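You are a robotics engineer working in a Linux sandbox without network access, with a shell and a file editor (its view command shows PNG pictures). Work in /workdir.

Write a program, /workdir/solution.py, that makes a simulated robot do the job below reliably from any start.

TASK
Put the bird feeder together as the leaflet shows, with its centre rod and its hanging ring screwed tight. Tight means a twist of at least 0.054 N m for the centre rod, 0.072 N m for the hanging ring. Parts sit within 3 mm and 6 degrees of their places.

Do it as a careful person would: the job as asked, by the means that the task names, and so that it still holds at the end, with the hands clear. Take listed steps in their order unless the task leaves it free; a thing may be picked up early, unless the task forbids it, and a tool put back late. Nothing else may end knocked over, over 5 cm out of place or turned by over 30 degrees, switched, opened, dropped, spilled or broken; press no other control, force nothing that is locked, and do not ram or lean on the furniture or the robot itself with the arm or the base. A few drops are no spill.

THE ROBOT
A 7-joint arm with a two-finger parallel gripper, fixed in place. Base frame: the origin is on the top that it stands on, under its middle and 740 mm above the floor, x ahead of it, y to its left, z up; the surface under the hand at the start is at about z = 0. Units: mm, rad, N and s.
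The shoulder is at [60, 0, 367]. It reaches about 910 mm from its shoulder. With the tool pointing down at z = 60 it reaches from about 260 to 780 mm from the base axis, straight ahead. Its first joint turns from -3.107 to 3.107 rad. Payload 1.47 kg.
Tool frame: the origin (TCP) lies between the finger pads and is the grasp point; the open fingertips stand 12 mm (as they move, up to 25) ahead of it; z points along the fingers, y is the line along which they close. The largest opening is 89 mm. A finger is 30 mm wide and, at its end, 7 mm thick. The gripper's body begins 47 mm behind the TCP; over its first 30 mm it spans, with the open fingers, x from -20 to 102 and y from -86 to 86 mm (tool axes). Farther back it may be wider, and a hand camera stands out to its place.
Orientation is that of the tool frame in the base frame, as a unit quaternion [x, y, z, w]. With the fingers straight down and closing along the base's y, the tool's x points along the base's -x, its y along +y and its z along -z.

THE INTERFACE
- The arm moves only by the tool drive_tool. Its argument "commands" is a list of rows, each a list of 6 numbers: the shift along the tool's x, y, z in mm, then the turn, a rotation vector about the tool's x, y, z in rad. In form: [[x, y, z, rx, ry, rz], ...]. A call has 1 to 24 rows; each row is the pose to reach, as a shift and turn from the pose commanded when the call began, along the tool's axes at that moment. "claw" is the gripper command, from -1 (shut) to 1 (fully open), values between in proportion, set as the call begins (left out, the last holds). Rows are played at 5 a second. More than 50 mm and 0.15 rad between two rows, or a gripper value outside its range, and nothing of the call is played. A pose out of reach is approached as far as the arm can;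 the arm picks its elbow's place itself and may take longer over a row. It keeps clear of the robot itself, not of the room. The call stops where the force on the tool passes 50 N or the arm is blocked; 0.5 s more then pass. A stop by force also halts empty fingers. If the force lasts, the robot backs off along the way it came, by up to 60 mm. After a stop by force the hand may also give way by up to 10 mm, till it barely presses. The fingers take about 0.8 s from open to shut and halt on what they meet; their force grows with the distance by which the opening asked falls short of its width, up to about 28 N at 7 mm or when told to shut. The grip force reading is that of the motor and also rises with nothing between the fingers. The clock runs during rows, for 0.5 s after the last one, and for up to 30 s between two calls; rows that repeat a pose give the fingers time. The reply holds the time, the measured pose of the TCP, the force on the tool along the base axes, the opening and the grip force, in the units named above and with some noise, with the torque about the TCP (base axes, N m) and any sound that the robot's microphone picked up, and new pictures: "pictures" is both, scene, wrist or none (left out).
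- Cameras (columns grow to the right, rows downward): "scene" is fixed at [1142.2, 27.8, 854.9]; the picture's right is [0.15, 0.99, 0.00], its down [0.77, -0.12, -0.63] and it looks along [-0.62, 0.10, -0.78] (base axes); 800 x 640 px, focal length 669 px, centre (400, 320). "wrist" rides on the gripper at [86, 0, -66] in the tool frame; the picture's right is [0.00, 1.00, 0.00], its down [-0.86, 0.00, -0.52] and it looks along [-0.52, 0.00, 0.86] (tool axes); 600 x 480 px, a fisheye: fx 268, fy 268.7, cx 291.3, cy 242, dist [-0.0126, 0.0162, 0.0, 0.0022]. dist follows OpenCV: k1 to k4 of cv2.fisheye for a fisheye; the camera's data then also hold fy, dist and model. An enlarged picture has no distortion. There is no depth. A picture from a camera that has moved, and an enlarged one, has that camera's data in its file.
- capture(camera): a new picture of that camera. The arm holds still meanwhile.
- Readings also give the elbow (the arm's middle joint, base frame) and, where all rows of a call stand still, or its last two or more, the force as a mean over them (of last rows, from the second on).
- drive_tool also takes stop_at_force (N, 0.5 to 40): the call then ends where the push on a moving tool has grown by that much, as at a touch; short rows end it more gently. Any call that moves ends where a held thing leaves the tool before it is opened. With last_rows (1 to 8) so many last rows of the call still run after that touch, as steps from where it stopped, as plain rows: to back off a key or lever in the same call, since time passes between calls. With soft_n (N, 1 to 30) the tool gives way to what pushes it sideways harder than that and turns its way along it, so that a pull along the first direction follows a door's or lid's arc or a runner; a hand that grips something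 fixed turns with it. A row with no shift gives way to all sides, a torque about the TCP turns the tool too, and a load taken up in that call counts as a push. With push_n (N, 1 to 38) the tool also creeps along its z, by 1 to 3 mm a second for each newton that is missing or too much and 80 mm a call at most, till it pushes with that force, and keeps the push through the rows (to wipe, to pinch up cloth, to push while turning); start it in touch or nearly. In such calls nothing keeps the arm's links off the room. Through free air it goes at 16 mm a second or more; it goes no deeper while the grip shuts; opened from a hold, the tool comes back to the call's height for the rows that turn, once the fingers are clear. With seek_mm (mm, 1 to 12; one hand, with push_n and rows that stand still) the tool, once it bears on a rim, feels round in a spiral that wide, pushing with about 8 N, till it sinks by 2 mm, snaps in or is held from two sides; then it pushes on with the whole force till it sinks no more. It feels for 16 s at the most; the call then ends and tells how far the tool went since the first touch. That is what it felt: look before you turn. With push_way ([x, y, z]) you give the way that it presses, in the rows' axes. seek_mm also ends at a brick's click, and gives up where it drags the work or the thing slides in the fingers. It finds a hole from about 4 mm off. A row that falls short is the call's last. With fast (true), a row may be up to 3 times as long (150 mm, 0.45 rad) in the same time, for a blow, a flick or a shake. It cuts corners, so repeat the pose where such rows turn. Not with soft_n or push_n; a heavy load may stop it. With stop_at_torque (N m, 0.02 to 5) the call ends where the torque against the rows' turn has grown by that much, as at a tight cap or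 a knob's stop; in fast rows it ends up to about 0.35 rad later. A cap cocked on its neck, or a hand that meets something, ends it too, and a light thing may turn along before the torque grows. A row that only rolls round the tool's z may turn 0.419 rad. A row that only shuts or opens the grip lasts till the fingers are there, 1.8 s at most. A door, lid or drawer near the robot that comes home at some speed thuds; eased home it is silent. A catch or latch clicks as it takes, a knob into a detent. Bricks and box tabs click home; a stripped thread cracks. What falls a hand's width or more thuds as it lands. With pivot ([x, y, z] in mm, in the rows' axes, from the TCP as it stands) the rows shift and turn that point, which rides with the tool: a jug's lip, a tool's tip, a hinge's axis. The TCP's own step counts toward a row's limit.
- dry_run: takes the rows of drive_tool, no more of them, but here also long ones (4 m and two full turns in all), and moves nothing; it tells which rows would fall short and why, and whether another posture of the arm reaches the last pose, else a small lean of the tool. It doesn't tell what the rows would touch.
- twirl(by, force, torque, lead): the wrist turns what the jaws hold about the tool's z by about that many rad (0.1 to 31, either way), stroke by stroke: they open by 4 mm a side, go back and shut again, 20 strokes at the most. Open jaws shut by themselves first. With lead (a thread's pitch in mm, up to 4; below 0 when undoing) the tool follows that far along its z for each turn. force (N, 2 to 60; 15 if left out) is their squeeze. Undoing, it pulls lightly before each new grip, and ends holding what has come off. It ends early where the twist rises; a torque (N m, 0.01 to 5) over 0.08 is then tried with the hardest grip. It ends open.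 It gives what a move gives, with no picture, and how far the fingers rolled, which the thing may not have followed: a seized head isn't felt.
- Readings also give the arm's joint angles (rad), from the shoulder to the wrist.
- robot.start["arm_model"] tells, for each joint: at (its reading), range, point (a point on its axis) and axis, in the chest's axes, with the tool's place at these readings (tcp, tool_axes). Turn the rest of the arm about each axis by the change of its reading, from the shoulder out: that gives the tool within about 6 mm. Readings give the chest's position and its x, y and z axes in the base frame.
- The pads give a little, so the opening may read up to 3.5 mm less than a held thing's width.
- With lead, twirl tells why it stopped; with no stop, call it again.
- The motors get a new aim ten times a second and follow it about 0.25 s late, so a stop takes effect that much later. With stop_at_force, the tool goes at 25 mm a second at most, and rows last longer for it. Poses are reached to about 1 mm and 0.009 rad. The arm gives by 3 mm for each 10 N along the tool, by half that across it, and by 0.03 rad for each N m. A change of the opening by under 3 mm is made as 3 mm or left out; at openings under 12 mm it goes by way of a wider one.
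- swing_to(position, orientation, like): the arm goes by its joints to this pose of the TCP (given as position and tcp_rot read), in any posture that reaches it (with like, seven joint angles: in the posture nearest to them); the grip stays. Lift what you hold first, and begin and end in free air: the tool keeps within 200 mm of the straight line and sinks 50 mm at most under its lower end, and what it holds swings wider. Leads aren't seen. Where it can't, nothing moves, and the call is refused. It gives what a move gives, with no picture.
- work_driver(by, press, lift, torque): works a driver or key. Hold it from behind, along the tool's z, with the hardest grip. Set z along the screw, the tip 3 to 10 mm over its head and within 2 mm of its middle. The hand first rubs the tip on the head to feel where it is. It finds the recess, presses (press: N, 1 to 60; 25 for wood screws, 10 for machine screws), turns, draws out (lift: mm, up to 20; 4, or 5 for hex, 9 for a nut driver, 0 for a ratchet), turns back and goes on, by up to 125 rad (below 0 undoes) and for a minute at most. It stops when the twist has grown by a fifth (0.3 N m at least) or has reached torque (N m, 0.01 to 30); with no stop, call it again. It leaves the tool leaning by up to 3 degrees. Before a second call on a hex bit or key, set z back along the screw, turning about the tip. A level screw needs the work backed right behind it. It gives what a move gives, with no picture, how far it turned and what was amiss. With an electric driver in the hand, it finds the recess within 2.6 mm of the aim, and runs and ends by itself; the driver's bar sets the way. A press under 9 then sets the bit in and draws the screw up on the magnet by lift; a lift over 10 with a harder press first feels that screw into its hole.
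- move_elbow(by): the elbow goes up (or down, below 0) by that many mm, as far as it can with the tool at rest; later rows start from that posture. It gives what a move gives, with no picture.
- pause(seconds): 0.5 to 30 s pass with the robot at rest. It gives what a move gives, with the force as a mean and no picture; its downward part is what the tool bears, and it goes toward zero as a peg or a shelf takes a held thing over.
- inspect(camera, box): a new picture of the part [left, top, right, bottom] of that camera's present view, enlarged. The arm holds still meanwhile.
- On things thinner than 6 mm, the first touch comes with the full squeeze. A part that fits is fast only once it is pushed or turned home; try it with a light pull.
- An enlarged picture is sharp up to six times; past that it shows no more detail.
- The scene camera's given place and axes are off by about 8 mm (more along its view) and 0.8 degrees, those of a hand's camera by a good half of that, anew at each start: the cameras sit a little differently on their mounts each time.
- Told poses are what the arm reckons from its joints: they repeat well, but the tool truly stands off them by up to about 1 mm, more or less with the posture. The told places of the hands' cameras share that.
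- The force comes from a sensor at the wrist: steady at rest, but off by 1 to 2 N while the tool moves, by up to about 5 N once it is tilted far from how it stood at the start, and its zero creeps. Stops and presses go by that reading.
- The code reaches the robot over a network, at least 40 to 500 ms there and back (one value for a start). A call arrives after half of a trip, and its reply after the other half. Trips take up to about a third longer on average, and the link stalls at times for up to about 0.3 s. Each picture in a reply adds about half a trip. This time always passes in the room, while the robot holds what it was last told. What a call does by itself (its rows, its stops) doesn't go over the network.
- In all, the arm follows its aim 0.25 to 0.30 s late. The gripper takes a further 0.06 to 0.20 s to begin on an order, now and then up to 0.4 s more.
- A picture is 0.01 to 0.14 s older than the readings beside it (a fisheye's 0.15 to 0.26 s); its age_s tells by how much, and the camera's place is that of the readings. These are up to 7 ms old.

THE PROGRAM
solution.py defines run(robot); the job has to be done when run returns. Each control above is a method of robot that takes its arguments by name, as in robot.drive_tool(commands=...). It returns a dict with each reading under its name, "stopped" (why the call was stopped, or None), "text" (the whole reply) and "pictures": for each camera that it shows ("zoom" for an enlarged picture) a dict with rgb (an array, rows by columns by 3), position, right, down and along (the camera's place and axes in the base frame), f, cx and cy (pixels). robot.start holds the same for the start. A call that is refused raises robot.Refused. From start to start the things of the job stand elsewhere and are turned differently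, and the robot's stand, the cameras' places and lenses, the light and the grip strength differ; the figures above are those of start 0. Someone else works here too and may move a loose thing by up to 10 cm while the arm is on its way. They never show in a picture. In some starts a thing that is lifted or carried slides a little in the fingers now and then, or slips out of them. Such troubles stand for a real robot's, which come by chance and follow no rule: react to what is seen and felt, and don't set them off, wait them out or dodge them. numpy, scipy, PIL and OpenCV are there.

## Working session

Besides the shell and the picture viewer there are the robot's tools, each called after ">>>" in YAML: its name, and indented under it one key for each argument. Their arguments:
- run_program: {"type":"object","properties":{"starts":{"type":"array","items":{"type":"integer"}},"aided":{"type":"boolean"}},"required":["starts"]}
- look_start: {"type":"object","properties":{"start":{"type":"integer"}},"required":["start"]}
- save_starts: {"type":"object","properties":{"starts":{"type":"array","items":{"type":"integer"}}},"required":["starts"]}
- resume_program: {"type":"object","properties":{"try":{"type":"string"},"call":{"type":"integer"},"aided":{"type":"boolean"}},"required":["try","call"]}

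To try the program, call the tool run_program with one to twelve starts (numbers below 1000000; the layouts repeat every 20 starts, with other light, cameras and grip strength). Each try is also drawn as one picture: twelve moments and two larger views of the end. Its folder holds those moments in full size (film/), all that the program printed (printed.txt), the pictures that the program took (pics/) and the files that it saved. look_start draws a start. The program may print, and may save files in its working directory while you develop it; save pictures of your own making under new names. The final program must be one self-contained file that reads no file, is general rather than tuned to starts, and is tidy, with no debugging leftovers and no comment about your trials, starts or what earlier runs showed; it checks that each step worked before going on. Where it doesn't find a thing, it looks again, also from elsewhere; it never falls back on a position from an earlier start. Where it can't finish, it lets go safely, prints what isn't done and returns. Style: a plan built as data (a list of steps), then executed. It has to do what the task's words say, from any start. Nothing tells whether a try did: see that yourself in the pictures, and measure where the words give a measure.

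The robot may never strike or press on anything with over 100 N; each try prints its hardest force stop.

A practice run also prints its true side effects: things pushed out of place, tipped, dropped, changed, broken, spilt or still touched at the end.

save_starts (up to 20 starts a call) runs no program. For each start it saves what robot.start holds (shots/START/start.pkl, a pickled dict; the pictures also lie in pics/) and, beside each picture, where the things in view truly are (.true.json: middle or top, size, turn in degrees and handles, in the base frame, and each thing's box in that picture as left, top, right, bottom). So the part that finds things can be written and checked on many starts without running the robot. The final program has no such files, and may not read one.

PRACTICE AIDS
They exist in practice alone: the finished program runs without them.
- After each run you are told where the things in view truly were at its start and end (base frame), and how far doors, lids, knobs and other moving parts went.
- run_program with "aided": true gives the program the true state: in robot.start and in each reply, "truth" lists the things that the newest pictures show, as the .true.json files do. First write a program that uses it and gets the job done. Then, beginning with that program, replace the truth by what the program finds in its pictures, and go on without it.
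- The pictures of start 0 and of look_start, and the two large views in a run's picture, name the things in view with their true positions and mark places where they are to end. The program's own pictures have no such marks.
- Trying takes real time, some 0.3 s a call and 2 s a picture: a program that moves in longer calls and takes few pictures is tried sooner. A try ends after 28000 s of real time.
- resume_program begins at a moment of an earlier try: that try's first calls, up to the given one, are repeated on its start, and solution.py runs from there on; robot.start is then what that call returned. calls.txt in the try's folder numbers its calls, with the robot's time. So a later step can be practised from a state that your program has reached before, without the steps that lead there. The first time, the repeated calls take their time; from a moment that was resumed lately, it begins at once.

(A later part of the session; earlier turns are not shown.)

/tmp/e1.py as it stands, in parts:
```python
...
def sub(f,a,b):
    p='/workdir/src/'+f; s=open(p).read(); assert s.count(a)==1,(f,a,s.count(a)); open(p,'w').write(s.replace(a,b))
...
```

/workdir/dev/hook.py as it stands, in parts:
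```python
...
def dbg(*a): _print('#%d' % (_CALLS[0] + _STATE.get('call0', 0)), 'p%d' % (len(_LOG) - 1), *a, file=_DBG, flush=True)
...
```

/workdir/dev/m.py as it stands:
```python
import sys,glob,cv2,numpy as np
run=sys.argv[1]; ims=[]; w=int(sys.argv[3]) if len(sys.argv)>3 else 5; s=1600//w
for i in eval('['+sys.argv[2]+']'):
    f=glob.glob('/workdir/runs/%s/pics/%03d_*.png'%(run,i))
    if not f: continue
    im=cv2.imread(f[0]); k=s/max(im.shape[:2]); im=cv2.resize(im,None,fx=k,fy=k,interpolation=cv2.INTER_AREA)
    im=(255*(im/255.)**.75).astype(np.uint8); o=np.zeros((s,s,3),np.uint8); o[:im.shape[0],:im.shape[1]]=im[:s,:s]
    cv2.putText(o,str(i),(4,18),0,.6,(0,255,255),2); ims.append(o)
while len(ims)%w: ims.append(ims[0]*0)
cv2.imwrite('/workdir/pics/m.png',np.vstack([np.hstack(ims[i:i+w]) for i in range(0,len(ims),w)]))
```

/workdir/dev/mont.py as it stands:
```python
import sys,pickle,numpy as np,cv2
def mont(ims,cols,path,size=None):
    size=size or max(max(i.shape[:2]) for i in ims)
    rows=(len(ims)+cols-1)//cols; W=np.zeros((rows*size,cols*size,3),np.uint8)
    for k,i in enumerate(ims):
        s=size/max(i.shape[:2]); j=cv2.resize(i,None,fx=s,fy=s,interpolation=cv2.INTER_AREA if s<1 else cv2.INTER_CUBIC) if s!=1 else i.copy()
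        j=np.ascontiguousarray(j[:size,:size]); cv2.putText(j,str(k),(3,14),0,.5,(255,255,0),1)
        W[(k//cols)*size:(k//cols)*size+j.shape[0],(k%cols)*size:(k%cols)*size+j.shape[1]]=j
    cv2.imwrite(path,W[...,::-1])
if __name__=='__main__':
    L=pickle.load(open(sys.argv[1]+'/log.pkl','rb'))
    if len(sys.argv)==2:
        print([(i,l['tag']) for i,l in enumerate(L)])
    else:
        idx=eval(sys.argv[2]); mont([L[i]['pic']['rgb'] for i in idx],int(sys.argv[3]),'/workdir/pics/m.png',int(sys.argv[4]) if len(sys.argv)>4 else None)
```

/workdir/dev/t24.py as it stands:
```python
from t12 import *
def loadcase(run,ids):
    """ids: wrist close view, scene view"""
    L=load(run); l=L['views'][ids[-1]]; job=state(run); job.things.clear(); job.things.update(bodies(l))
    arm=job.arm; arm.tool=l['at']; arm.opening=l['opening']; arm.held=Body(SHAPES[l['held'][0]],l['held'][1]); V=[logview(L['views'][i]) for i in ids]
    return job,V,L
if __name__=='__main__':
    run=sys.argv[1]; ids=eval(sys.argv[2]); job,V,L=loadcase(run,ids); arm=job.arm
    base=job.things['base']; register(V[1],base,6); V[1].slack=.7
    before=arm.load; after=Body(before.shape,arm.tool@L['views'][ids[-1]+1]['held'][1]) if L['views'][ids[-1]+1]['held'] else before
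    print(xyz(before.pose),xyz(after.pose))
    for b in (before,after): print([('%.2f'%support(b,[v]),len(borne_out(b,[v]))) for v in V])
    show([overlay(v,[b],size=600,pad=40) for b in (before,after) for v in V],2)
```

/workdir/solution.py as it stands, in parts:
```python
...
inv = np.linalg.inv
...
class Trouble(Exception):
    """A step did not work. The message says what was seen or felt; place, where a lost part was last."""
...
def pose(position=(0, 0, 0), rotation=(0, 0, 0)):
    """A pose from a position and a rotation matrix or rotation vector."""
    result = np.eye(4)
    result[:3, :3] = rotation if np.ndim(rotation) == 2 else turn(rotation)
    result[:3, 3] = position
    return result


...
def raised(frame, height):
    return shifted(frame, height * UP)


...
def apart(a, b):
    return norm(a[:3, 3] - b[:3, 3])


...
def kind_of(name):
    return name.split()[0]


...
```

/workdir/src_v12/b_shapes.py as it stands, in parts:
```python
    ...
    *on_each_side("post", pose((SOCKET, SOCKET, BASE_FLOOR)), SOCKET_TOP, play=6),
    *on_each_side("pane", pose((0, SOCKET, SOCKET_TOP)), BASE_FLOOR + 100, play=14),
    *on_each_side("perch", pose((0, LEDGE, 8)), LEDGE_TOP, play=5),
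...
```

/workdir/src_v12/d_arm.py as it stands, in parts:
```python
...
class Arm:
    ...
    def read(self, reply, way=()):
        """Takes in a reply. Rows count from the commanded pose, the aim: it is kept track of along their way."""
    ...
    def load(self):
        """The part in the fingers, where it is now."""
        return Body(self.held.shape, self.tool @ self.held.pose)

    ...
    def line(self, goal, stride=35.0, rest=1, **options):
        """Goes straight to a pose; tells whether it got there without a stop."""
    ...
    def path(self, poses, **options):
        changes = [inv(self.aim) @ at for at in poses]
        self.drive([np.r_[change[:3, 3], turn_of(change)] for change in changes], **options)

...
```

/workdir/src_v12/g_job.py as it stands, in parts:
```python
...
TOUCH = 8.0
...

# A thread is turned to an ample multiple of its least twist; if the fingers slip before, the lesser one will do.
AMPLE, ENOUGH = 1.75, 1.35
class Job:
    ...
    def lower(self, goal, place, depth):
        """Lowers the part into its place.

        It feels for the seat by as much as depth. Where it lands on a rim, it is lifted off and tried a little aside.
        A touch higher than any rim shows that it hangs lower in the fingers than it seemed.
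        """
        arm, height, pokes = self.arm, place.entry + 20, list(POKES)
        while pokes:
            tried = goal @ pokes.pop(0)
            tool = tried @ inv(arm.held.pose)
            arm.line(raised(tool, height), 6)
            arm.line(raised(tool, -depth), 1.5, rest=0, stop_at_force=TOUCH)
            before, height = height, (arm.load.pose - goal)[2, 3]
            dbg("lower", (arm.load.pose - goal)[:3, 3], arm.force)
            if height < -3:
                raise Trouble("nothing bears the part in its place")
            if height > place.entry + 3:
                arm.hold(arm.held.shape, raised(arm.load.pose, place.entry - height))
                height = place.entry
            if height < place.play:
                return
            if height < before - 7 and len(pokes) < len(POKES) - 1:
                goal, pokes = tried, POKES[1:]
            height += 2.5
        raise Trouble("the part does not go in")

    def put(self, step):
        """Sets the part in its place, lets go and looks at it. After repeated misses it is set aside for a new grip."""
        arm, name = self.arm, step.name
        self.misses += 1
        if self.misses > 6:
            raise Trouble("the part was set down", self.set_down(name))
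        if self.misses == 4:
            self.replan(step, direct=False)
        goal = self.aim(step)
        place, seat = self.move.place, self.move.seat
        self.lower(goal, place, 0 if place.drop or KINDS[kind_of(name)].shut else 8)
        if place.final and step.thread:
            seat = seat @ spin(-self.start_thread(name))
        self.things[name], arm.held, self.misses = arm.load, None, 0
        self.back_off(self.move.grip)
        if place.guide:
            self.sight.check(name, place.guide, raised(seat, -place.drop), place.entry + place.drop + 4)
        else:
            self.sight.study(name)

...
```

View /workdir/pics/m.png

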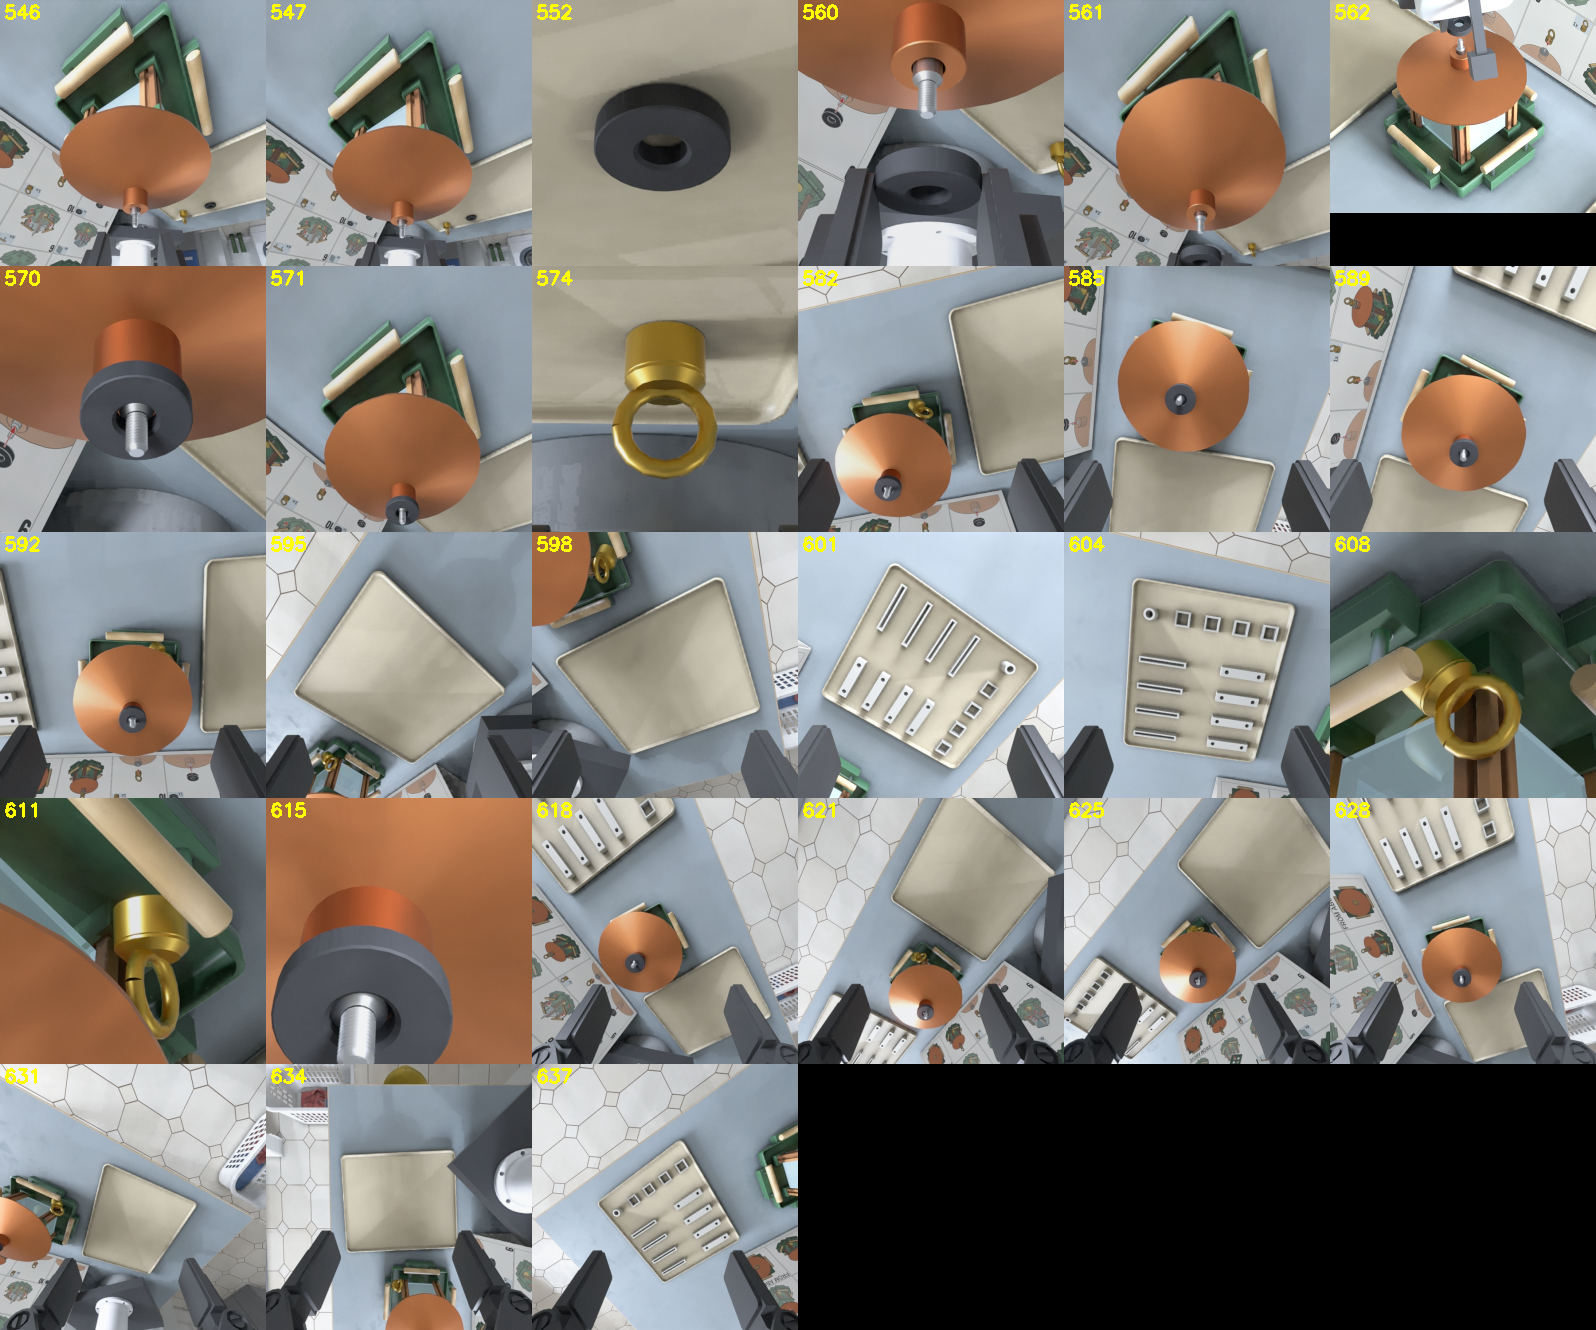

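```bash
cd /workdir; cat > /tmp/f1.py <<'E'
exec(open('/tmp/e1.py').read().split("sub('d_arm.py'")[0])
sub('b_shapes.py', 'BASE_FLOOR + 100, play=14)', 'BASE_FLOOR + 100, play=8)')
sub('g_job.py', '''            if height < place.play:
                return
            if height < before - 7''', '''            if height < place.play:
                return
            if arm.held.shape.clear and height < place.entry - 25:
                return self.work_in(tried, place, depth)
            if height < before - 7''')
sub('g_job.py', '''    def put(self, step):''', '''    def work_in(self, goal, place, depth):
        """Frees a pane that has missed a groove and forces its posts apart.

        It is drawn most of the way up and sways as it comes down again, so that the loose posts fall in line with it.
        """
        arm, shares = self.arm, np.linspace(0, 1, 24)
        for sway in SWAYS:
            arm.line(raised(goal, place.entry - 12) @ inv(arm.held.pose), 3)
            for depths in (12 + 8 * shares, 20 + 16 * shares):
                asides = sway * np.sin(2 * np.pi * shares)
                arm.path([goal @ pose((0, aside, place.entry - down)) @ inv(arm.held.pose) for aside, down in zip(asides, depths)],
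                         stop_at_force=TOUCH)
                dbg("sway", sway, (arm.load.pose - goal)[:3, 3], arm.force, arm.stopped)
            arm.line(raised(goal, -depth) @ inv(arm.held.pose), 1.5, rest=0, stop_at_force=TOUCH)
            dbg("worked in", (arm.load.pose - goal)[:3, 3], arm.force)
            if (arm.load.pose - goal)[2, 3] < place.play:
                return
        raise Trouble("the part jams between the posts")

    def put(self, step):''')
sub('g_job.py', '''# A thread is turned''', '''# How far a pane that jams between its posts is swayed to either side, try by try.
SWAYS = (2.2, 3.2)

# A thread is turned''')
E
python3 /tmp/f1.py; head -20 /tmp/e1.py | cut -c1-160; cat dev/x4.py
cat > dev/x5.py <<'E'

# EXPERIMENT: the first descent of some panes is aimed wrong on purpose, so that one edge misses its groove
_lower = Job.lower; _put = Job.put; _FORCED = set()
def _xput(self, step):
    _STATE['name'] = step.name; return _put(self, step)
def _xlower(self, goal, place, depth):
    name = _STATE['name']
    if kind_of(name) == 'pane' and place.final and name not in _FORCED and name in ('pane 2', 'pane 4'):
        _FORCED.add(name); s = 1 if name == 'pane 2' else -1
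        goal = goal @ pose((1.2, s * 1.1, 0), (0, 0, -s * 0.031)); dbg('FORCED', name)
    return _lower(self, goal, place, depth)
Job.lower = _xlower; Job.put = _xput
E
printf 'LAST = "pane 4"\nRESUME = ""\n' > /tmp/cfg.py; ./build.sh dev "dev/x1.py dev/x5.py /tmp/cfg.py"; grep -n "def work_in" solution.py
```

```text
import sys; sys.path.insert(0,'/workdir/dev')
def sub(f,a,b):
    p='/workdir/src/'+f; s=open(p).read(); assert s.count(a)==1,(f,a,s.count(a)); open(p,'w').write(s.replace(a,b))
sub('d_arm.py','''        """Goes through free air to a pose; where the robot refuses a swing, it tries another way."""
        if abs(self.arm.angles[2]) > 0.35 and not self.links_clear(self.arm.angles, 15):
            self.arm.lift_elbow()
        for refusals in range(4):
            legs = next(itertools.islice(self.routes(goal), 3 * refusals, None), None)
            if legs is None:
                break
            try:
                for manner, tool, angles in legs:
                    self.arm.swing(tool, angles) if manner == SWING else self.arm.line(tool, 45)
                    if self.arm.stopped or apart(self.arm.tool, tool) > 8:
                        raise Trouble(f"the arm stopped on its way: {self.arm.stopped}")
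                return
            except self.arm.robot.Refused:
                dbg("swing refused", xyz(tool), angles)
                continue
        raise Trouble("there is no clear way for the arm")

# practice only: some parts are let go in the air after their lift, to try the recoveries
_pick = Job.pick
_SETS = (("pane 1",), ("pane 2",), ("pane 2",))
def _drops(job):
    if 'rng' not in _STATE:
        _STATE['rng'] = np.random.default_rng(int(abs(job.things['base'].pose[0, 3]) * 100))
        _STATE['drops'] = set(_SETS[_STATE['rng'].integers(3)]); _STATE['all'] = set(_STATE['drops']); print('drops', sorted(_STATE['drops']))
    return _STATE['drops']
def _let_fall(self, step):
    _pick(self, step)
    if step.name in _drops(self) and self.arm.held:
        _STATE['drops'].remove(step.name); arm, rng = self.arm, _STATE['rng']
        for _ in range(6):
            goal = shifted(arm.tool, np.r_[rng.uniform(-11, 11, 2), rng.uniform(5, 35)])
            if self.space.hand_clear(goal, arm.opening, 4) and arm.joints.solve(goal) is not None:
                arm.line(goal, 8, stop_at_force=12); break
        place = arm.load.centre; low = arm.load.vertices[:, 2].min(); arm.held = None; print("LET FALL", step.name, place.round(), 'from %.0f' % low)
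        arm.fingers(min(arm.opening + 12, WIDEST)); arm.rest(); arm.fingers(0)
        raise Trouble("let fall", place)
Job.pick = _let_fall
_withdraw = Job.withdraw
def _timed(self):
    if _time.process_time() > _STATE['until']: raise TimeoutError()
    _withdraw(self)
Job.withdraw = _timed
def dev_main(robot):
    job = Job(robot); _STATE['until'] = 1e9
    job.survey(); _STATE['scene_pic'] = _LOG[job.arm.scene.index]['pic']; _save(job, 'survey'); _drops(job)
    last = max(k for k, step in enumerate(PLAN) if step.name in _STATE['all'] or kind_of(step.name) == 'pane')
    failed = []
    for step in PLAN[:last + 1]:
        kind = kind_of(step.name)
        if kind == 'cone' or 'pane' in failed: continue
        if ('rod' in failed and kind in ('cone', 'frame', 'roof')) or ('post' in failed and kind in ('pane', 'frame', 'roof')): continue
        _STATE['until'] = _time.process_time() + 300
        try:
            job.fit(step); _save(job, step.name)
        except (Trouble, TimeoutError):
            print('FAILED', step.name); failed.append(kind); _STATE['until'] = 1e9; job.leave(step.name)
    print('failed', failed)
2398 solution.py
2127:    def work_in(self, goal, place, depth):
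```

>>> run_program:
  starts: [1005,1009,1011]

```text
start 1005: the program ran to its end; ended at 798 s after 339 calls; force stops 0; side effects: none; picture: runs/038_start1005/film.png
truly, at the start (base frame, mm): feeder base middle [426.0, 63.0, 13.0], turned 38.0 degrees; seed cone middle [382.0, -157.0, 21.0], turned 46.0 degrees; grooved post middle [679.0, 134.0, 54.0], turned 45.0 degrees; clear pane middle [646.0, 405.0, 44.0], turned 45.0 degrees; perch middle [569.0, 434.0, 5.0], turned -124.0 degrees; grooved post middle [713.0, 168.0, 54.0], turned 45.0 degrees; clear pane middle [679.0, 372.0, 44.0], turned 45.0 degrees; perch middle [581.0, 274.0, 25.0], turned 45.0 degrees; grooved post middle [747.0, 202.0, 54.0], turned 45.0 degrees; clear pane middle [712.0, 339.0, 44.0], turned 45.0 degrees; perch middle [614.0, 241.0, 25.0], turned 45.0 degrees; grooved post middle [781.0, 236.0, 54.0], turned 45.0 degrees; clear pane middle [745.0, 305.0, 44.0], turned 45.0 degrees; perch middle [648.0, 208.0, 25.0], turned 45.0 degrees; top frame middle [287.0, -249.0, 16.0], turned 46.0 degrees; copper roof middle [254.0, -75.0, 24.0], turned 46.0 degrees
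truly, at the end (base frame, mm): feeder base middle [424.0, 63.0, 13.0], turned 38.0 degrees; seed cone middle [424.0, 64.0, 25.0], turned 78.0 degrees; grooved post middle [431.0, 119.0, 58.0], turned 38.0 degrees; clear pane middle [455.0, 88.0, 66.0], turned -52.0 degrees; perch middle [569.0, 434.0, 5.0], turned -124.0 degrees; grooved post middle [417.0, 7.0, 58.0], turned 38.0 degrees; clear pane middle [393.0, 38.0, 66.0], turned 128.0 degrees; perch middle [581.0, 274.0, 25.0], turned 45.0 degrees; grooved post middle [368.0, 70.0, 58.0], turned 38.0 degrees; clear pane middle [448.0, 31.0, 66.0], turned 37.0 degrees; perch middle [614.0, 241.0, 25.0], turned 45.0 degrees; grooved post middle [480.0, 56.0, 58.0], turned 128.0 degrees; clear pane middle [399.0, 94.0, 66.0], turned 38.0 degrees; perch middle [648.0, 208.0, 25.0], turned 45.0 degrees; top frame middle [287.0, -249.0, 16.0], turned 46.0 degrees; copper roof middle [254.0, -75.0, 24.0], turned 46.0 degrees
calls 339 pictures 85 real 1544 s cpu 156 s MB 334

start 1009: the program ran to its end; ended at 826 s after 353 calls; force stops 0; side effects: none; picture: runs/038_start1009/film.png
truly, at the start (base frame, mm): feeder base middle [419.0, 65.0, 13.0], turned 43.0 degrees; seed cone middle [381.0, -156.0, 21.0], turned 46.0 degrees; grooved post middle [679.0, 134.0, 54.0], turned 45.0 degrees; clear pane middle [646.0, 405.0, 44.0], turned 45.0 degrees; perch middle [548.0, 308.0, 25.0], turned 45.0 degrees; grooved post middle [713.0, 168.0, 54.0], turned 45.0 degrees; clear pane middle [679.0, 372.0, 44.0], turned 45.0 degrees; perch middle [581.0, 274.0, 25.0], turned 45.0 degrees; grooved post middle [747.0, 202.0, 54.0], turned 45.0 degrees; clear pane middle [712.0, 339.0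, 44.0], turned 45.0 degrees; perch middle [614.0, 241.0, 25.0], turned 45.0 degrees; grooved post middle [781.0, 236.0, 54.0], turned 45.0 degrees; clear pane middle [745.0, 305.0, 44.0], turned 45.0 degrees; perch middle [648.0, 208.0, 25.0], turned 45.0 degrees; top frame middle [286.0, -248.0, 16.0], turned 46.0 degrees; copper roof middle [252.0, -74.0, 24.0], turned 46.0 degrees
truly, at the end (base frame, mm): feeder base middle [420.0, 65.0, 13.0], turned 43.0 degrees; seed cone middle [420.0, 65.0, 25.0], turned 89.0 degrees; grooved post middle [422.0, 122.0, 58.0], turned 42.0 degrees; clear pane middle [449.0, 92.0, 66.0], turned -47.0 degrees; perch middle [548.0, 308.0, 25.0], turned 45.0 degrees; grooved post middle [417.0, 9.0, 58.0], turned 43.0 degrees; clear pane middle [391.0, 38.0, 66.0], turned 133.0 degrees; perch middle [581.0, 274.0, 25.0], turned 45.0 degrees; grooved post middle [363.0, 68.0, 58.0], turned 43.0 degrees; clear pane middle [446.0, 36.0, 66.0], turned 42.0 degrees; perch middle [614.0, 241.0, 25.0], turned 45.0 degrees; grooved post middle [476.0, 63.0, 58.0], turned 133.0 degrees; clear pane middle [392.0, 95.0, 66.0], turned 42.0 degrees; perch middle [648.0, 208.0, 25.0], turned 45.0 degrees; top frame middle [286.0, -248.0, 16.0], turned 46.0 degrees; copper roof middle [252.0, -74.0, 24.0], turned 46.0 degrees
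looking round: the pictures of the feeder base do not agree
calls 353 pictures 93 real 1492 s cpu 156 s MB 369

start 1011: the program ran to its end; ended at 2407 s after 669 calls; force stops 0; side effects: none; picture: runs/038_start1011/film.png
truly, at the start (base frame, mm): feeder base middle [558.0, 57.0, 13.0], turned 132.0 degrees; seed cone middle [716.0, -44.0, 21.0], turned 135.0 degrees; grooved post middle [431.0, 255.0, 54.0], turned 135.0 degrees; clear pane middle [160.0, 221.0, 44.0], turned 135.0 degrees; perch middle [258.0, 124.0, 25.0], turned 135.0 degrees; grooved post middle [397.0, 289.0, 54.0], turned 135.0 degrees; clear pane middle [194.0, 255.0, 44.0], turned 135.0 degrees; perch middle [181.0, 140.0, 21.0], turned 137.0 degrees; grooved post middle [363.0, 323.0, 54.0], turned 135.0 degrees; clear pane middle [227.0, 288.0, 44.0], turned 135.0 degrees; perch middle [325.0, 190.0, 25.0], turned 135.0 degrees; grooved post middle [329.0, 356.0, 54.0], turned 135.0 degrees; clear pane middle [260.0, 321.0, 44.0], turned 135.0 degrees; perch middle [358.0, 224.0, 25.0], turned 135.0 degrees; top frame middle [805.0, -141.0, 16.0], turned 135.0 degrees; copper roof middle [631.0, -171.0, 24.0], turned 135.0 degrees
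truly, at the end (base frame, mm): feeder base middle [556.0, 58.0, 13.0], turned 135.0 degrees; seed cone middle [555.0, 58.0, 25.0], turned -65.0 degrees; grooved post middle [556.0, 114.0, 58.0], turned 135.0 degrees; clear pane middle [160.0, 221.0, 44.0], turned 135.0 degrees; perch middle [258.0, 123.0, 25.0], turned 135.0 degrees; grooved post middle [555.0, 1.0, 58.0], turned 134.0 degrees; clear pane middle [193.0, 254.0, 44.0], turned 135.0 degrees; perch middle [181.0, 140.0, 21.0], turned 137.0 degrees; grooved post middle [499.0, 58.0, 58.0], turned 135.0 degrees; clear pane middle [581.0, 33.0, 66.0], turned 37.0 degrees; perch middle [324.0, 190.0, 25.0], turned 135.0 degrees; grooved post middle [612.0, 58.0, 58.0], turned 134.0 degrees; clear pane middle [527.0, 86.0, 66.0], turned 45.0 degrees; perch middle [357.0, 223.0, 25.0], turned 135.0 degrees; top frame middle [805.0, -141.0, 16.0], turned 135.0 degrees; copper roof middle [631.0, -171.0, 24.0], turned 135.0 degrees
cone: the part does not go in
pane 2: the part does not show in its place
pane 2: the part does not show in its place
pane 2: the fingers closed on nothing
pane 2: the fingers closed on nothing
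pane 2: the part is not where it was seen
pane 2: the fingers closed on nothing
pane 2: the part does not show in its place
pane 2: the part was not found
pane 2: the part does not show in its place
pane 2: the fingers closed on nothing
pane 2: the fingers closed on nothing
pane 2: the fingers closed on nothing
Traceback (most recent call last):
  File "solution.py", line 2358, in run
    (dev_main if 'dev_main' in globals() else _run)(_Robot(robot))
    ~~~~~~~~~~~~~~~~~~~~~~~~~~~~~~~~~~~~~~~~~~~~~~~^^^^^^^^^^^^^^^
  File "solution.py", line 2382, in dev_main
    job.fit(step); _save(job, step.name)
    ~~~~~~~^^^^^^
  File "solution.py", line 2286, in fit
    raise Trouble(f"the {name} could not be fitted")
<run_path>.Trouble: the pane 2 could not be fitted
calls 669 pictures 169 real 4177 s cpu 1562 s MB 435
```

```bash
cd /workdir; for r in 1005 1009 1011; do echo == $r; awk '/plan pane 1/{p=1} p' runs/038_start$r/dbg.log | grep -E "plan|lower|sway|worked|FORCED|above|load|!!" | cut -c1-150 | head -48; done
```

```text
== 1005
#212 p49 plan pane 1 base grip 6 [737.31 295.42  94.8   45.19]
#217 p51 above pane 1 0.75 [ 0.25 -0.35 -0.46] 0.78 1.9
#226 p54 load 0.84 [ 0.37 -0.67  0.1 ] [ 0.11 -0.37  0.26] ['0.85/136', '0.83/150']
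#230 p54 lower [ 0.28 -0.23  4.46] [-0.9 -1.   0.8]
#235 p56 above pane 1 1.00 [-0.45  0.41 -0.43] 1.00 1.9
#235 p56 plan pane 1 final grip 3 [456.34  35.9  113.56  38.7 ]
#240 p58 above pane 1 1.00 [-0.18  0.17 -0.  ] 1.00 1.7
#251 p61 load 0.87 [-1.83  0.57  0.77] [0.4  0.35 0.17] ['1.00/163', '0.71/127']
#255 p61 lower [-0.59 -0.25  0.95] [-0.3  0.1  0.9]
#260 p63 above pane 1 1.00 [-0.42  0.72 -0.34] 0.93 1.7
#260 p63 plan pane 2 final grip 6 [703.99 329.45  94.8   45.22]
#264 p65 above pane 2 0.73 [ 0.1   0.13 -1.1 ] 0.70 1.7
#273 p68 load 0.83 [-0.08 -0.76  0.02] [ 0.11 -0.56  0.43] ['0.85/142', '0.82/148']
#273 p68 FORCED pane 2
#277 p68 lower [ 0.37 -0.21  9.33] [ 0.4  0.4 -0.7]
#279 p68 sway 2.2 [ 0.27 -0.51 62.63] [ 0.4  0.2 -0.1] None
#280 p68 sway 2.2 [-0.03  0.08 46.88] [0.5 0.  0.5] None
#282 p68 worked in [-0.83 -0.99  5.45] [ 0.3 -0.7  1.2]
#287 p70 above pane 2 1.00 [ 0.18  0.1  -0.45] 1.00 1.5
#287 p70 plan pane 3 final grip 6 [670.8  362.92  94.8   45.28]
#291 p72 above pane 3 0.92 [-0.02  0.08 -0.23] 0.87 2.1
#301 p75 load 0.77 [ 0.28 -0.63  0.17] [-0.17  0.06  0.22] ['0.85/117', '0.70/119']
#305 p75 lower [ 0.59 -0.23 -0.4 ] [0.1 0.  0.5]
#310 p77 above pane 3 0.99 [-0.02  0.04 -0.08] 0.99 2.9
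#310 p77 plan pane 4 final grip 6 [637.45 396.17  94.8   45.13]
#315 p79 above pane 4 0.81 [ 0.3   0.16 -1.21] 0.84 1.9
#325 p82 load 0.77 [ 0.28 -1.    0.15] [ 0.   -0.23  0.19] ['0.81/151', '0.73/121']
#325 p82 FORCED pane 4
#329 p82 lower [ 1.05  0.29 10.56] [ 0.9  0.3 -1.6]
#331 p82 sway 2.2 [ 0.09  0.01 62.57] [0.3 0.3 0.2] None
#332 p82 sway 2.2 [ 0.07 -0.1  46.56] [ 0.   0.6 -0.2] None
#334 p82 worked in [-0.68  0.85  5.9 ] [-0.4  1.3  1.9]
#339 p84 above pane 4 1.00 [-0.59 -0.34 -0.27] 0.99 4.5
#339 p84 !! calls 339 pictures 85 real 1544 s cpu 156 s MB 334
== 1009
#225 p54 plan pane 1 base grip 8 [735.09 295.3   94.47  44.85]
#230 p56 above pane 1 0.99 [ 0.49  0.38 -0.83] 0.93 1.9
#239 p59 load 0.89 [-3.88  9.22  0.03] [ 0.39 -0.68  0.2 ] ['0.98/160', '0.79/125']
#239 p59 replan (False, 'base')
#244 p62 load 0.94 [-0.49  0.83 -0.06] [-0.09  0.04  0.03] ['0.99/172', '0.88/125']
#248 p62 lower [ 0.27 -0.34  0.22] [0.2 0.8 0. ]
#253 p64 above pane 1 1.00 [0.25 0.59 0.18] 0.99 2.7
#253 p64 plan pane 1 final grip 3 [453.89  41.44 114.12  41.67]
#259 p66 above pane 1 1.00 [ 0.07  0.55 -0.39] 0.98 1.9
#270 p69 load 0.93 [-0.59  0.35  0.21] [ 0.03  0.13 -0.11] ['0.96/182', '0.88/101']
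#274 p69 lower [-0.71  0.13  0.73] [-0.2  0.5  0.4]
#279 p71 above pane 1 1.00 [0.03 0.54 0.08] 0.98 2.1
#279 p71 plan pane 2 final grip 6 [703.2  329.66  94.8   44.69]
#283 p73 above pane 2 0.95 [ 0.32  0.25 -0.17] 0.92 1.8
#292 p76 load 0.88 [ 0.08 -0.16 -0.07] [ 0.1   0.3  -0.28] ['0.83/162', '0.94/118']
#292 p76 FORCED pane 2
#296 p76 lower [-0.05 -0.12  4.96] [ 0.6 -0.1  1.5]
#301 p78 above pane 2 1.00 [-0.01  0.08 -0.  ] 0.99 2.1
#301 p78 plan pane 3 final grip 6 [670.11 362.73  94.8   44.81]
#305 p80 above pane 3 0.94 [0.34 0.21 0.16] 0.92 2.2
#315 p83 load 0.95 [ 0.52  0.02 -0.18] [ 0.25 -0.69 -0.06] ['0.99/175', '0.89/137']
#319 p83 lower [ 0.3  -0.09  0.24] [1.  0.7 0.8]
#324 p85 above pane 3 1.00 [-0.13 -0.15 -0.06] 0.99 3.0
#324 p85 plan pane 4 final grip 6 [636.89 395.7   94.8   44.79]
#329 p87 above pane 4 0.96 [0.15 0.47 0.16] 0.93 2.1
#339 p90 load 0.94 [ 0.44 -0.48  0.04] [ 0.06 -0.72 -0.13] ['0.98/177', '0.90/153']
#339 p90 FORCED pane 4
#343 p90 lower [ 1.06 -0.29 11.17] [ 0.4 -0.2 -3. ]
#345 p90 sway 2.2 [-0.44  0.11 61.77] [-0.7 -0.3 -1.1] None
#346 p90 sway 2.2 [ 0.26  0.71 46.27] [-1.   0.4 -0.6] None
#348 p90 worked in [-0.43  0.79  4.31] [-1.2  0.9  0.6]
#353 p92 above pane 4 1.00 [ 0.7  -0.2   0.13] 0.99 2.8
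#353 p92 !! calls 353 pictures 93 real 1492 s cpu 156 s MB 369
== 1011
#264 p55 plan pane 1 final grip 3 [254.59 326.78  91.97 136.12]
#269 p57 above pane 1 0.90 [-0.44  0.18 -0.2 ] 0.88 3.1
#279 p60 load 0.90 [ 0.76 -1.46  0.06] [-0.72 -1.68  1.25] ['0.94/168', '0.84/126']
#281 p60 lower [ 1.09  0.36 83.46] [-0.4 -0.3  0. ]
#283 p60 lower [ 0.62  0.93 83.52] [ 0.1 -0.7  0. ]
#285 p60 lower [ 0.9   0.7  83.44] [-0.5 -0.6  0.4]
#287 p60 lower [ 0.22  0.31 83.23] [-0.2 -0.5 -0.2]
#289 p60 lower [ 1.02  0.21 83.43] [-0.1 -0.3 -0.1]
#291 p60 lower [ 2.58  1.25 82.17] [-0.1 -0.5 -1. ]
#293 p60 lower [ 0.17  1.22 83.34] [-0.4 -0.6 -0.3]
#295 p60 lower [-0.9  -0.79 83.26] [-0.2 -1.2 -0.3]
#297 p60 lower [ 0.9  -1.29 83.16] [-0.4 -0.5  0.1]
#301 p60 lower [ 1.26 -1.32  1.18] [-0.2 -0.7 -0.7]
#306 p62 above pane 1 1.00 [0.14 0.42 0.12] 0.95 2.2
#306 p62 plan pane 2 final grip 3 [219.87 292.76  91.97 135.89]
#310 p64 above pane 2 0.90 [ 0.05  0.38 -0.54] 0.85 3.1
#321 p67 load 0.89 [ 0.24 -2.59  0.5 ] [ 0.33 -0.91  0.42] ['0.94/125', '0.85/140']
#321 p67 FORCED pane 2
#323 p67 lower [ 0.16 -0.55 83.69] [-0.2 -1.  -0.6]
#325 p67 lower [ 0.52 -0.46 84.03] [-0.1 -0.8  0.1]
#329 p67 lower [ 0.99  0.12 10.43] [ 2.1  0.7 -2.4]
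#331 p67 sway 2.2 [ 0.09 -0.49 62.24] [ 0.6 -0.6 -0.8] None
#332 p67 sway 2.2 [ 0.32 -0.84 46.33] [ 1.2 -1.2 -0.9] None
#334 p67 worked in [ 0.98 -0.94 10.04] [ 2.  -1.3  0. ]
#336 p67 sway 3.2 [ 0.61 -1.04 62.53] [ 0.1 -0.8 -1.3] None
#337 p67 sway 3.2 [ 0.73 -0.79 46.83] [ 0.5 -1.3 -0.6] None
#339 p67 worked in [ 0.05 -1.44  2.25] [ 1.1 -2.1 -0.4]
#344 p69 above pane 2 0.47 [ 0.18 -0.4   0.94] 0.52 3.3
#344 p69 !! pane 2: the part does not show in its place
#350 p71 above pane 2 0.29 [-0.01  0.15 -0.33] 0.35 15.2
#350 p71 above pane 2 0.34 [ 0.2  -0.45  0.85] 0.48 4.1
#350 p71 above pane 2 0.27 [ 0.01 -0.36  0.49] 0.34 37.9
#356 p73 above pane 2 0.37 [-0.01 -0.22  0.21] 0.44 16.0
#356 p73 above pane 2 0.33 [ 0.16  0.13 -0.04] 0.44 4.7
#356 p73 above pane 2 0.29 [-0.85 -0.31  2.13] 0.30 3.2
#362 p75 above pane 2 0.43 [-0.61  0.51  0.53] 0.41 3.9
#362 p75 above pane 2 0.00 [0. 0. 0.] 0.00 2.0
#362 p75 above pane 2 0.00 [0. 0. 0.] 0.00 2.0
#368 p77 above pane 2 0.00 [0. 0. 0.] 0.00 2.0
#368 p77 above pane 2 0.00 [0. 0. 0.] 0.00 2.0
#368 p77 above pane 2 0.00 [0. 0. 0.] 0.00 2.0
#368 p77 plan pane 2 final grip 3 [252.82 326.07  92.   136.43]
#373 p79 above pane 2 0.57 [0.39 0.18 0.62] 0.55 2.2
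#373 p79 !! pane 2: the part does not show in its place
#379 p81 above pane 2 0.00 [0. 0. 0.] 0.00 5.0
#379 p81 above pane 2 0.23 [-0.64 -0.56 -0.06] 0.33 2.9
#379 p81 above pane 2 0.00 [0. 0. 0.] 0.00 2.0
#385 p83 above pane 2 0.00 [0. 0. 0.] 0.00 2.0
```

```bash
cd /workdir; head -40 runs/038_start1011/dbg.log | grep -E "calib|base view|side view|load|lower|follow" | cut -c1-170; grep -E "side view|load |follow base" runs/038_start1011/dbg.log | sed -n 1,40p | cut -c1-150; sed -n 1,60p dev/t53.py; sed -n 1,40p dev/tools.py | cut -c1-200
```

```text
#5 p2 base view 0.67 [560.16  63.6    3.87 -48.03   0.48]
#8 p3 base view 0.86 [553.02  61.29   0.54 -47.98   0.52]
#11 p4 base view 0.88 [555.26  53.2    3.66 -47.93   0.47]
#14 p5 base view 0.87 [563.74  53.67   3.82 -48.04   0.7 ]
#14 p5 calibrated [0.76 0.86 0.89 0.91] [559.56  58.03  -0.07 -46.99   0.  ]
#40 p12 follow base 0.89 [ 0.11  0.41 -0.08  0.06]
#41 p13 side view 0.95 [ 0.67 -0.24 -5.83] [-10.35  16.86   3.9 ]
#41 p13 load 0.89 [ 0.25 -0.4   0.26] [ 0.1  -0.    0.05] ['0.82/128', '0.95/115']
#43 p13 lower [ 0.33 -0.53  0.65] [-0.9  0.1  1.6]
#49 p15 follow base 0.87 [ 0.49 -0.29  0.05 -0.05]
#54 p17 follow base 0.91 [-1.29  0.81 -0.38  0.04]
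#40 p12 follow base 0.89 [ 0.11  0.41 -0.08  0.06]
#41 p13 side view 0.95 [ 0.67 -0.24 -5.83] [-10.35  16.86   3.9 ]
#41 p13 load 0.89 [ 0.25 -0.4   0.26] [ 0.1  -0.    0.05] ['0.82/128', '0.95/115']
#49 p15 follow base 0.87 [ 0.49 -0.29  0.05 -0.05]
#54 p17 follow base 0.91 [-1.29  0.81 -0.38  0.04]
#100 p19 follow base 0.86 [-0.68  4.5  -0.23 -1.16]
#114 p22 follow base 0.65 [ 2.74  3.13 -0.12 -0.25]
#115 p23 side view 0.91 [-2.81 -1.23 -4.72] [-9.95 10.84  1.97]
#115 p23 load 0.79 [-0.05 -0.12  0.33] [ 0.96 -0.91  0.68] ['0.90/284', '0.43/89']
#156 p25 follow base 0.64 [ 0.37  0.31 -0.38  0.14]
#157 p26 side view 0.93 [-2.79 -1.63 -4.61] [-9.65 13.18  4.6 ]
#157 p26 load 0.79 [-0.02 -0.09 -0.  ] [7.16 7.   0.83] ['0.91/283', '0.44/95']
#162 p28 follow base 0.64 [-5.46 -1.18 -0.37 -0.13]
#163 p29 side view 0.93 [-0.65  1.2  -8.01] [-12.63  12.39   1.8 ]
#163 p29 load 0.84 [ 0.48 -0.46  0.05] [ 0.07 -0.11 -0.03] ['0.90/278', '0.67/86']
#175 p31 follow base 0.77 [-0.26 -1.1  -0.03  0.07]
#187 p34 follow base 0.83 [ 2.18 -0.01 -0.37  0.33]
#188 p35 side view 0.96 [ 0.09 -1.45 -4.38] [-11.44  18.12   4.16]
#188 p35 load 0.84 [-0.95  0.54  0.42] [ 0.02 -0.04  0.02] ['0.80/287', '0.88/232']
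#196 p37 follow base 0.86 [-0.53  0.26 -0.47 -0.08]
#208 p40 follow base 0.87 [-1.81  0.28  0.12  0.05]
#209 p41 side view 0.95 [ 0.25  0.39 -6.47] [-10.68  16.28   5.21]
#209 p41 load 0.88 [-0.73  0.42  0.21] [-0.06 -0.01 -0.03] ['0.87/289', '0.90/240']
#217 p43 follow base 0.92 [-0.3   0.01 -0.02 -0.13]
#230 p46 follow base 0.89 [ 1.33  0.75 -0.35 -0.01]
#231 p47 side view 0.94 [-0.78 -0.52 -5.98] [-11.55  15.31   2.33]
#231 p47 load 0.77 [-0.05  0.53  0.27] [ 0.07 -0.04  0.12] ['0.80/277', '0.72/147']
#242 p49 follow base 0.92 [ 0.03  0.15 -0.22  0.17]
#255 p52 follow base 0.88 [-0.59 -2.15  0.15  0.  ]
#256 p53 side view 0.94 [ 1.24 -0.09 -5.63] [-10.71  16.92   4.25]
#256 p53 load 0.91 [0.   0.45 0.15] [ 0.03 -0.06  0.03] ['0.96/258', '0.85/230']
#264 p55 follow base 0.87 [-0.09 -0.23  0.22  0.  ]
#278 p59 follow base 0.67 [-1.24  3.33 -0.92 -0.13]
#279 p60 side view 0.93 [-1.39  0.11 -7.53] [-12.93  14.37   3.98]
#279 p60 load 0.90 [ 0.76 -1.46  0.06] [-0.72 -1.68  1.25] ['0.94/168', '0.84/126']
#306 p62 follow base 0.69 [ 1.05 -0.78 -0.68  0.04]
#320 p66 follow base 0.65 [-1.59 -0.26 -0.1  -0.14]
#321 p67 side view 0.88 [-0.17  0.92 -7.43] [-12.29  11.76   3.66]
#321 p67 load 0.89 [ 0.24 -2.59  0.5 ] [ 0.33 -0.91  0.42] ['0.94/125', '0.85/140']
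#344 p69 follow base 0.62 [ 1.2  -6.63 -0.02  3.69]
# replay measure_load; print where it differs from the logged result
from t27 import *
import t27,tools
_L={}
def cached(run):
    if run not in _L: _L.clear(); _L[run]=tools.load(run)
    return _L[run]
import t24,t12
t27.load=t24.load=t12.load=cached
for run in sys.argv[2:]:
  lines=open(f'/workdir/runs/{run}/dbg.log').read().split('\n'); n=0
  for i,name,g,first,l in cases(run):
    if kind_of(name) not in sys.argv[1].split(','): continue
    job,V=prepare(run,i); job.sight.measure_load(V,KINDS[kind_of(name)].grips[g]); m=msgs[-1]; n+=1
    old=re.findall(r'\[(.*?)\]',l); o=np.array(old[0].split(),float); a=np.array(old[1].split(),float)
    if norm(o-m[1])>0.6 or norm(a-m[2])>0.8:
        k=lines.index(l.rstrip('\n')); z=[]
        for x in lines[k+1:]:
            mm=re.search(r'lower \[(.*?)\]',x)
            if mm: z.append(round(float(mm[1].split()[2])))
            elif 'replan' not in x: break
        print(run,i,name,'old',o,a,old[2],'new',m[1],m[2],m[3],'pokes',z,flush=True)
  print(run,n,'cases',flush=True)
import sys,pickle,glob,json; sys.path.insert(0,'/workdir/dev')
import numpy as np
np.set_printoptions(precision=2,suppress=True,linewidth=200)
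for f in sorted(glob.glob('/workdir/src/*.py')): exec(compile(open(f).read(),f,'exec'),globals())
from mont import mont
M0=np.array([[0,1,0],[-.8557,0,-.5175],[-.5175,0,.8557]]).T; m0=np.array([86,0,-66.])
def overlay(view,bodies,covers=(),crop=True,size=600,pad=15,gamma=1):
    U=[view.project(visible_edges(b,view,covers,3)[0]) for b in bodies]; A=np.vstack(U)
    lo,hi=np.zeros(2,int),view.size
    if crop and len(A): lo=np.maximum(A.min(0)-pad,0).astype(int); hi=np.minimum(A.max(0)+pad,view.size).astype(int)
    im=view.rgb[lo[1]:hi[1],lo[0]:hi[0]]; k=size/max(im.shape[:2]); im=cv2.resize(im,None,fx=k,fy=k,interpolation=cv2.INTER_CUBIC)
    if gamma!=1: im=(255*(im/255.)**gamma).astype(np.uint8)
    for j,V in enumerate(U):
        for u in (V-lo+.5)*k-.5: cv2.circle(im,tuple((u*16).astype(int).tolist()),11,[(255,0,255),(0,255,255),(255,255,0)][j%3],-1,16,4)
    return im
def oldview(l,cal=pickle.load(open('/workdir/dev/cal0.pkl','rb'))):
    if l['camera']=='scene': return View(l['pic'])
    T=told_pose(l['pic'])[:3,:3]@M0.T
    return View(l['pic'],pose(l['pic']['position']-T@m0-[1.2,-1.2,0],T),pose(m0+cal[3:],turn(cal[:3])@M0))
def start(s): return pickle.load(open(f'/workdir/shots/{s}/start.pkl','rb'))
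def truth(s): return json.load(open(f'/workdir/shots/{s}/pics/000_scene.true.json'))['things']
def show(ims,cols=3,size=None): mont(ims,min(cols,len(ims)),'/workdir/pics/m.png',size)
def xyz(T): return np.r_[T[:3,3],np.degrees(heading(T)),np.degrees(lean(T))]
def load(run):
    import os
    d=f'/workdir/runs/{run}/'; L=pickle.load(open(d+'log.pkl','rb')) if os.path.exists(d+'log.pkl') else {}
    if 'views' not in L:
        L['views']=[]
        with open(d+'log.stream','rb') as f:
            while f.peek(1): L['views'].append(pickle.load(f))
        L.setdefault('things',L['views'][-1]['things'])
    return L
def logview(l,mount=None):
    v=View(l['pic'],l['tool'],l['mount'] if mount is None else mount,[Body(hand_shape(round(l['opening']),False),l['tool'])] if l['tool'] is not None else [],l.get('tint',(-.08,.08,0)))
    if l['tool'] is None and l.get('scene') is not None: v.pose=l['scene']; v.covers=[Body(hand_shape(round(l['opening'])),l['at'])]
    return v
def bodies(l): return {n:Body(SHAPES[n.split()[0]],p) for n,p in l['things'].items()}
class FakeRobot:
    def __init__(s,n): s.start=start(n)
def fake(n,things=None,mount=None,tool=None):
```

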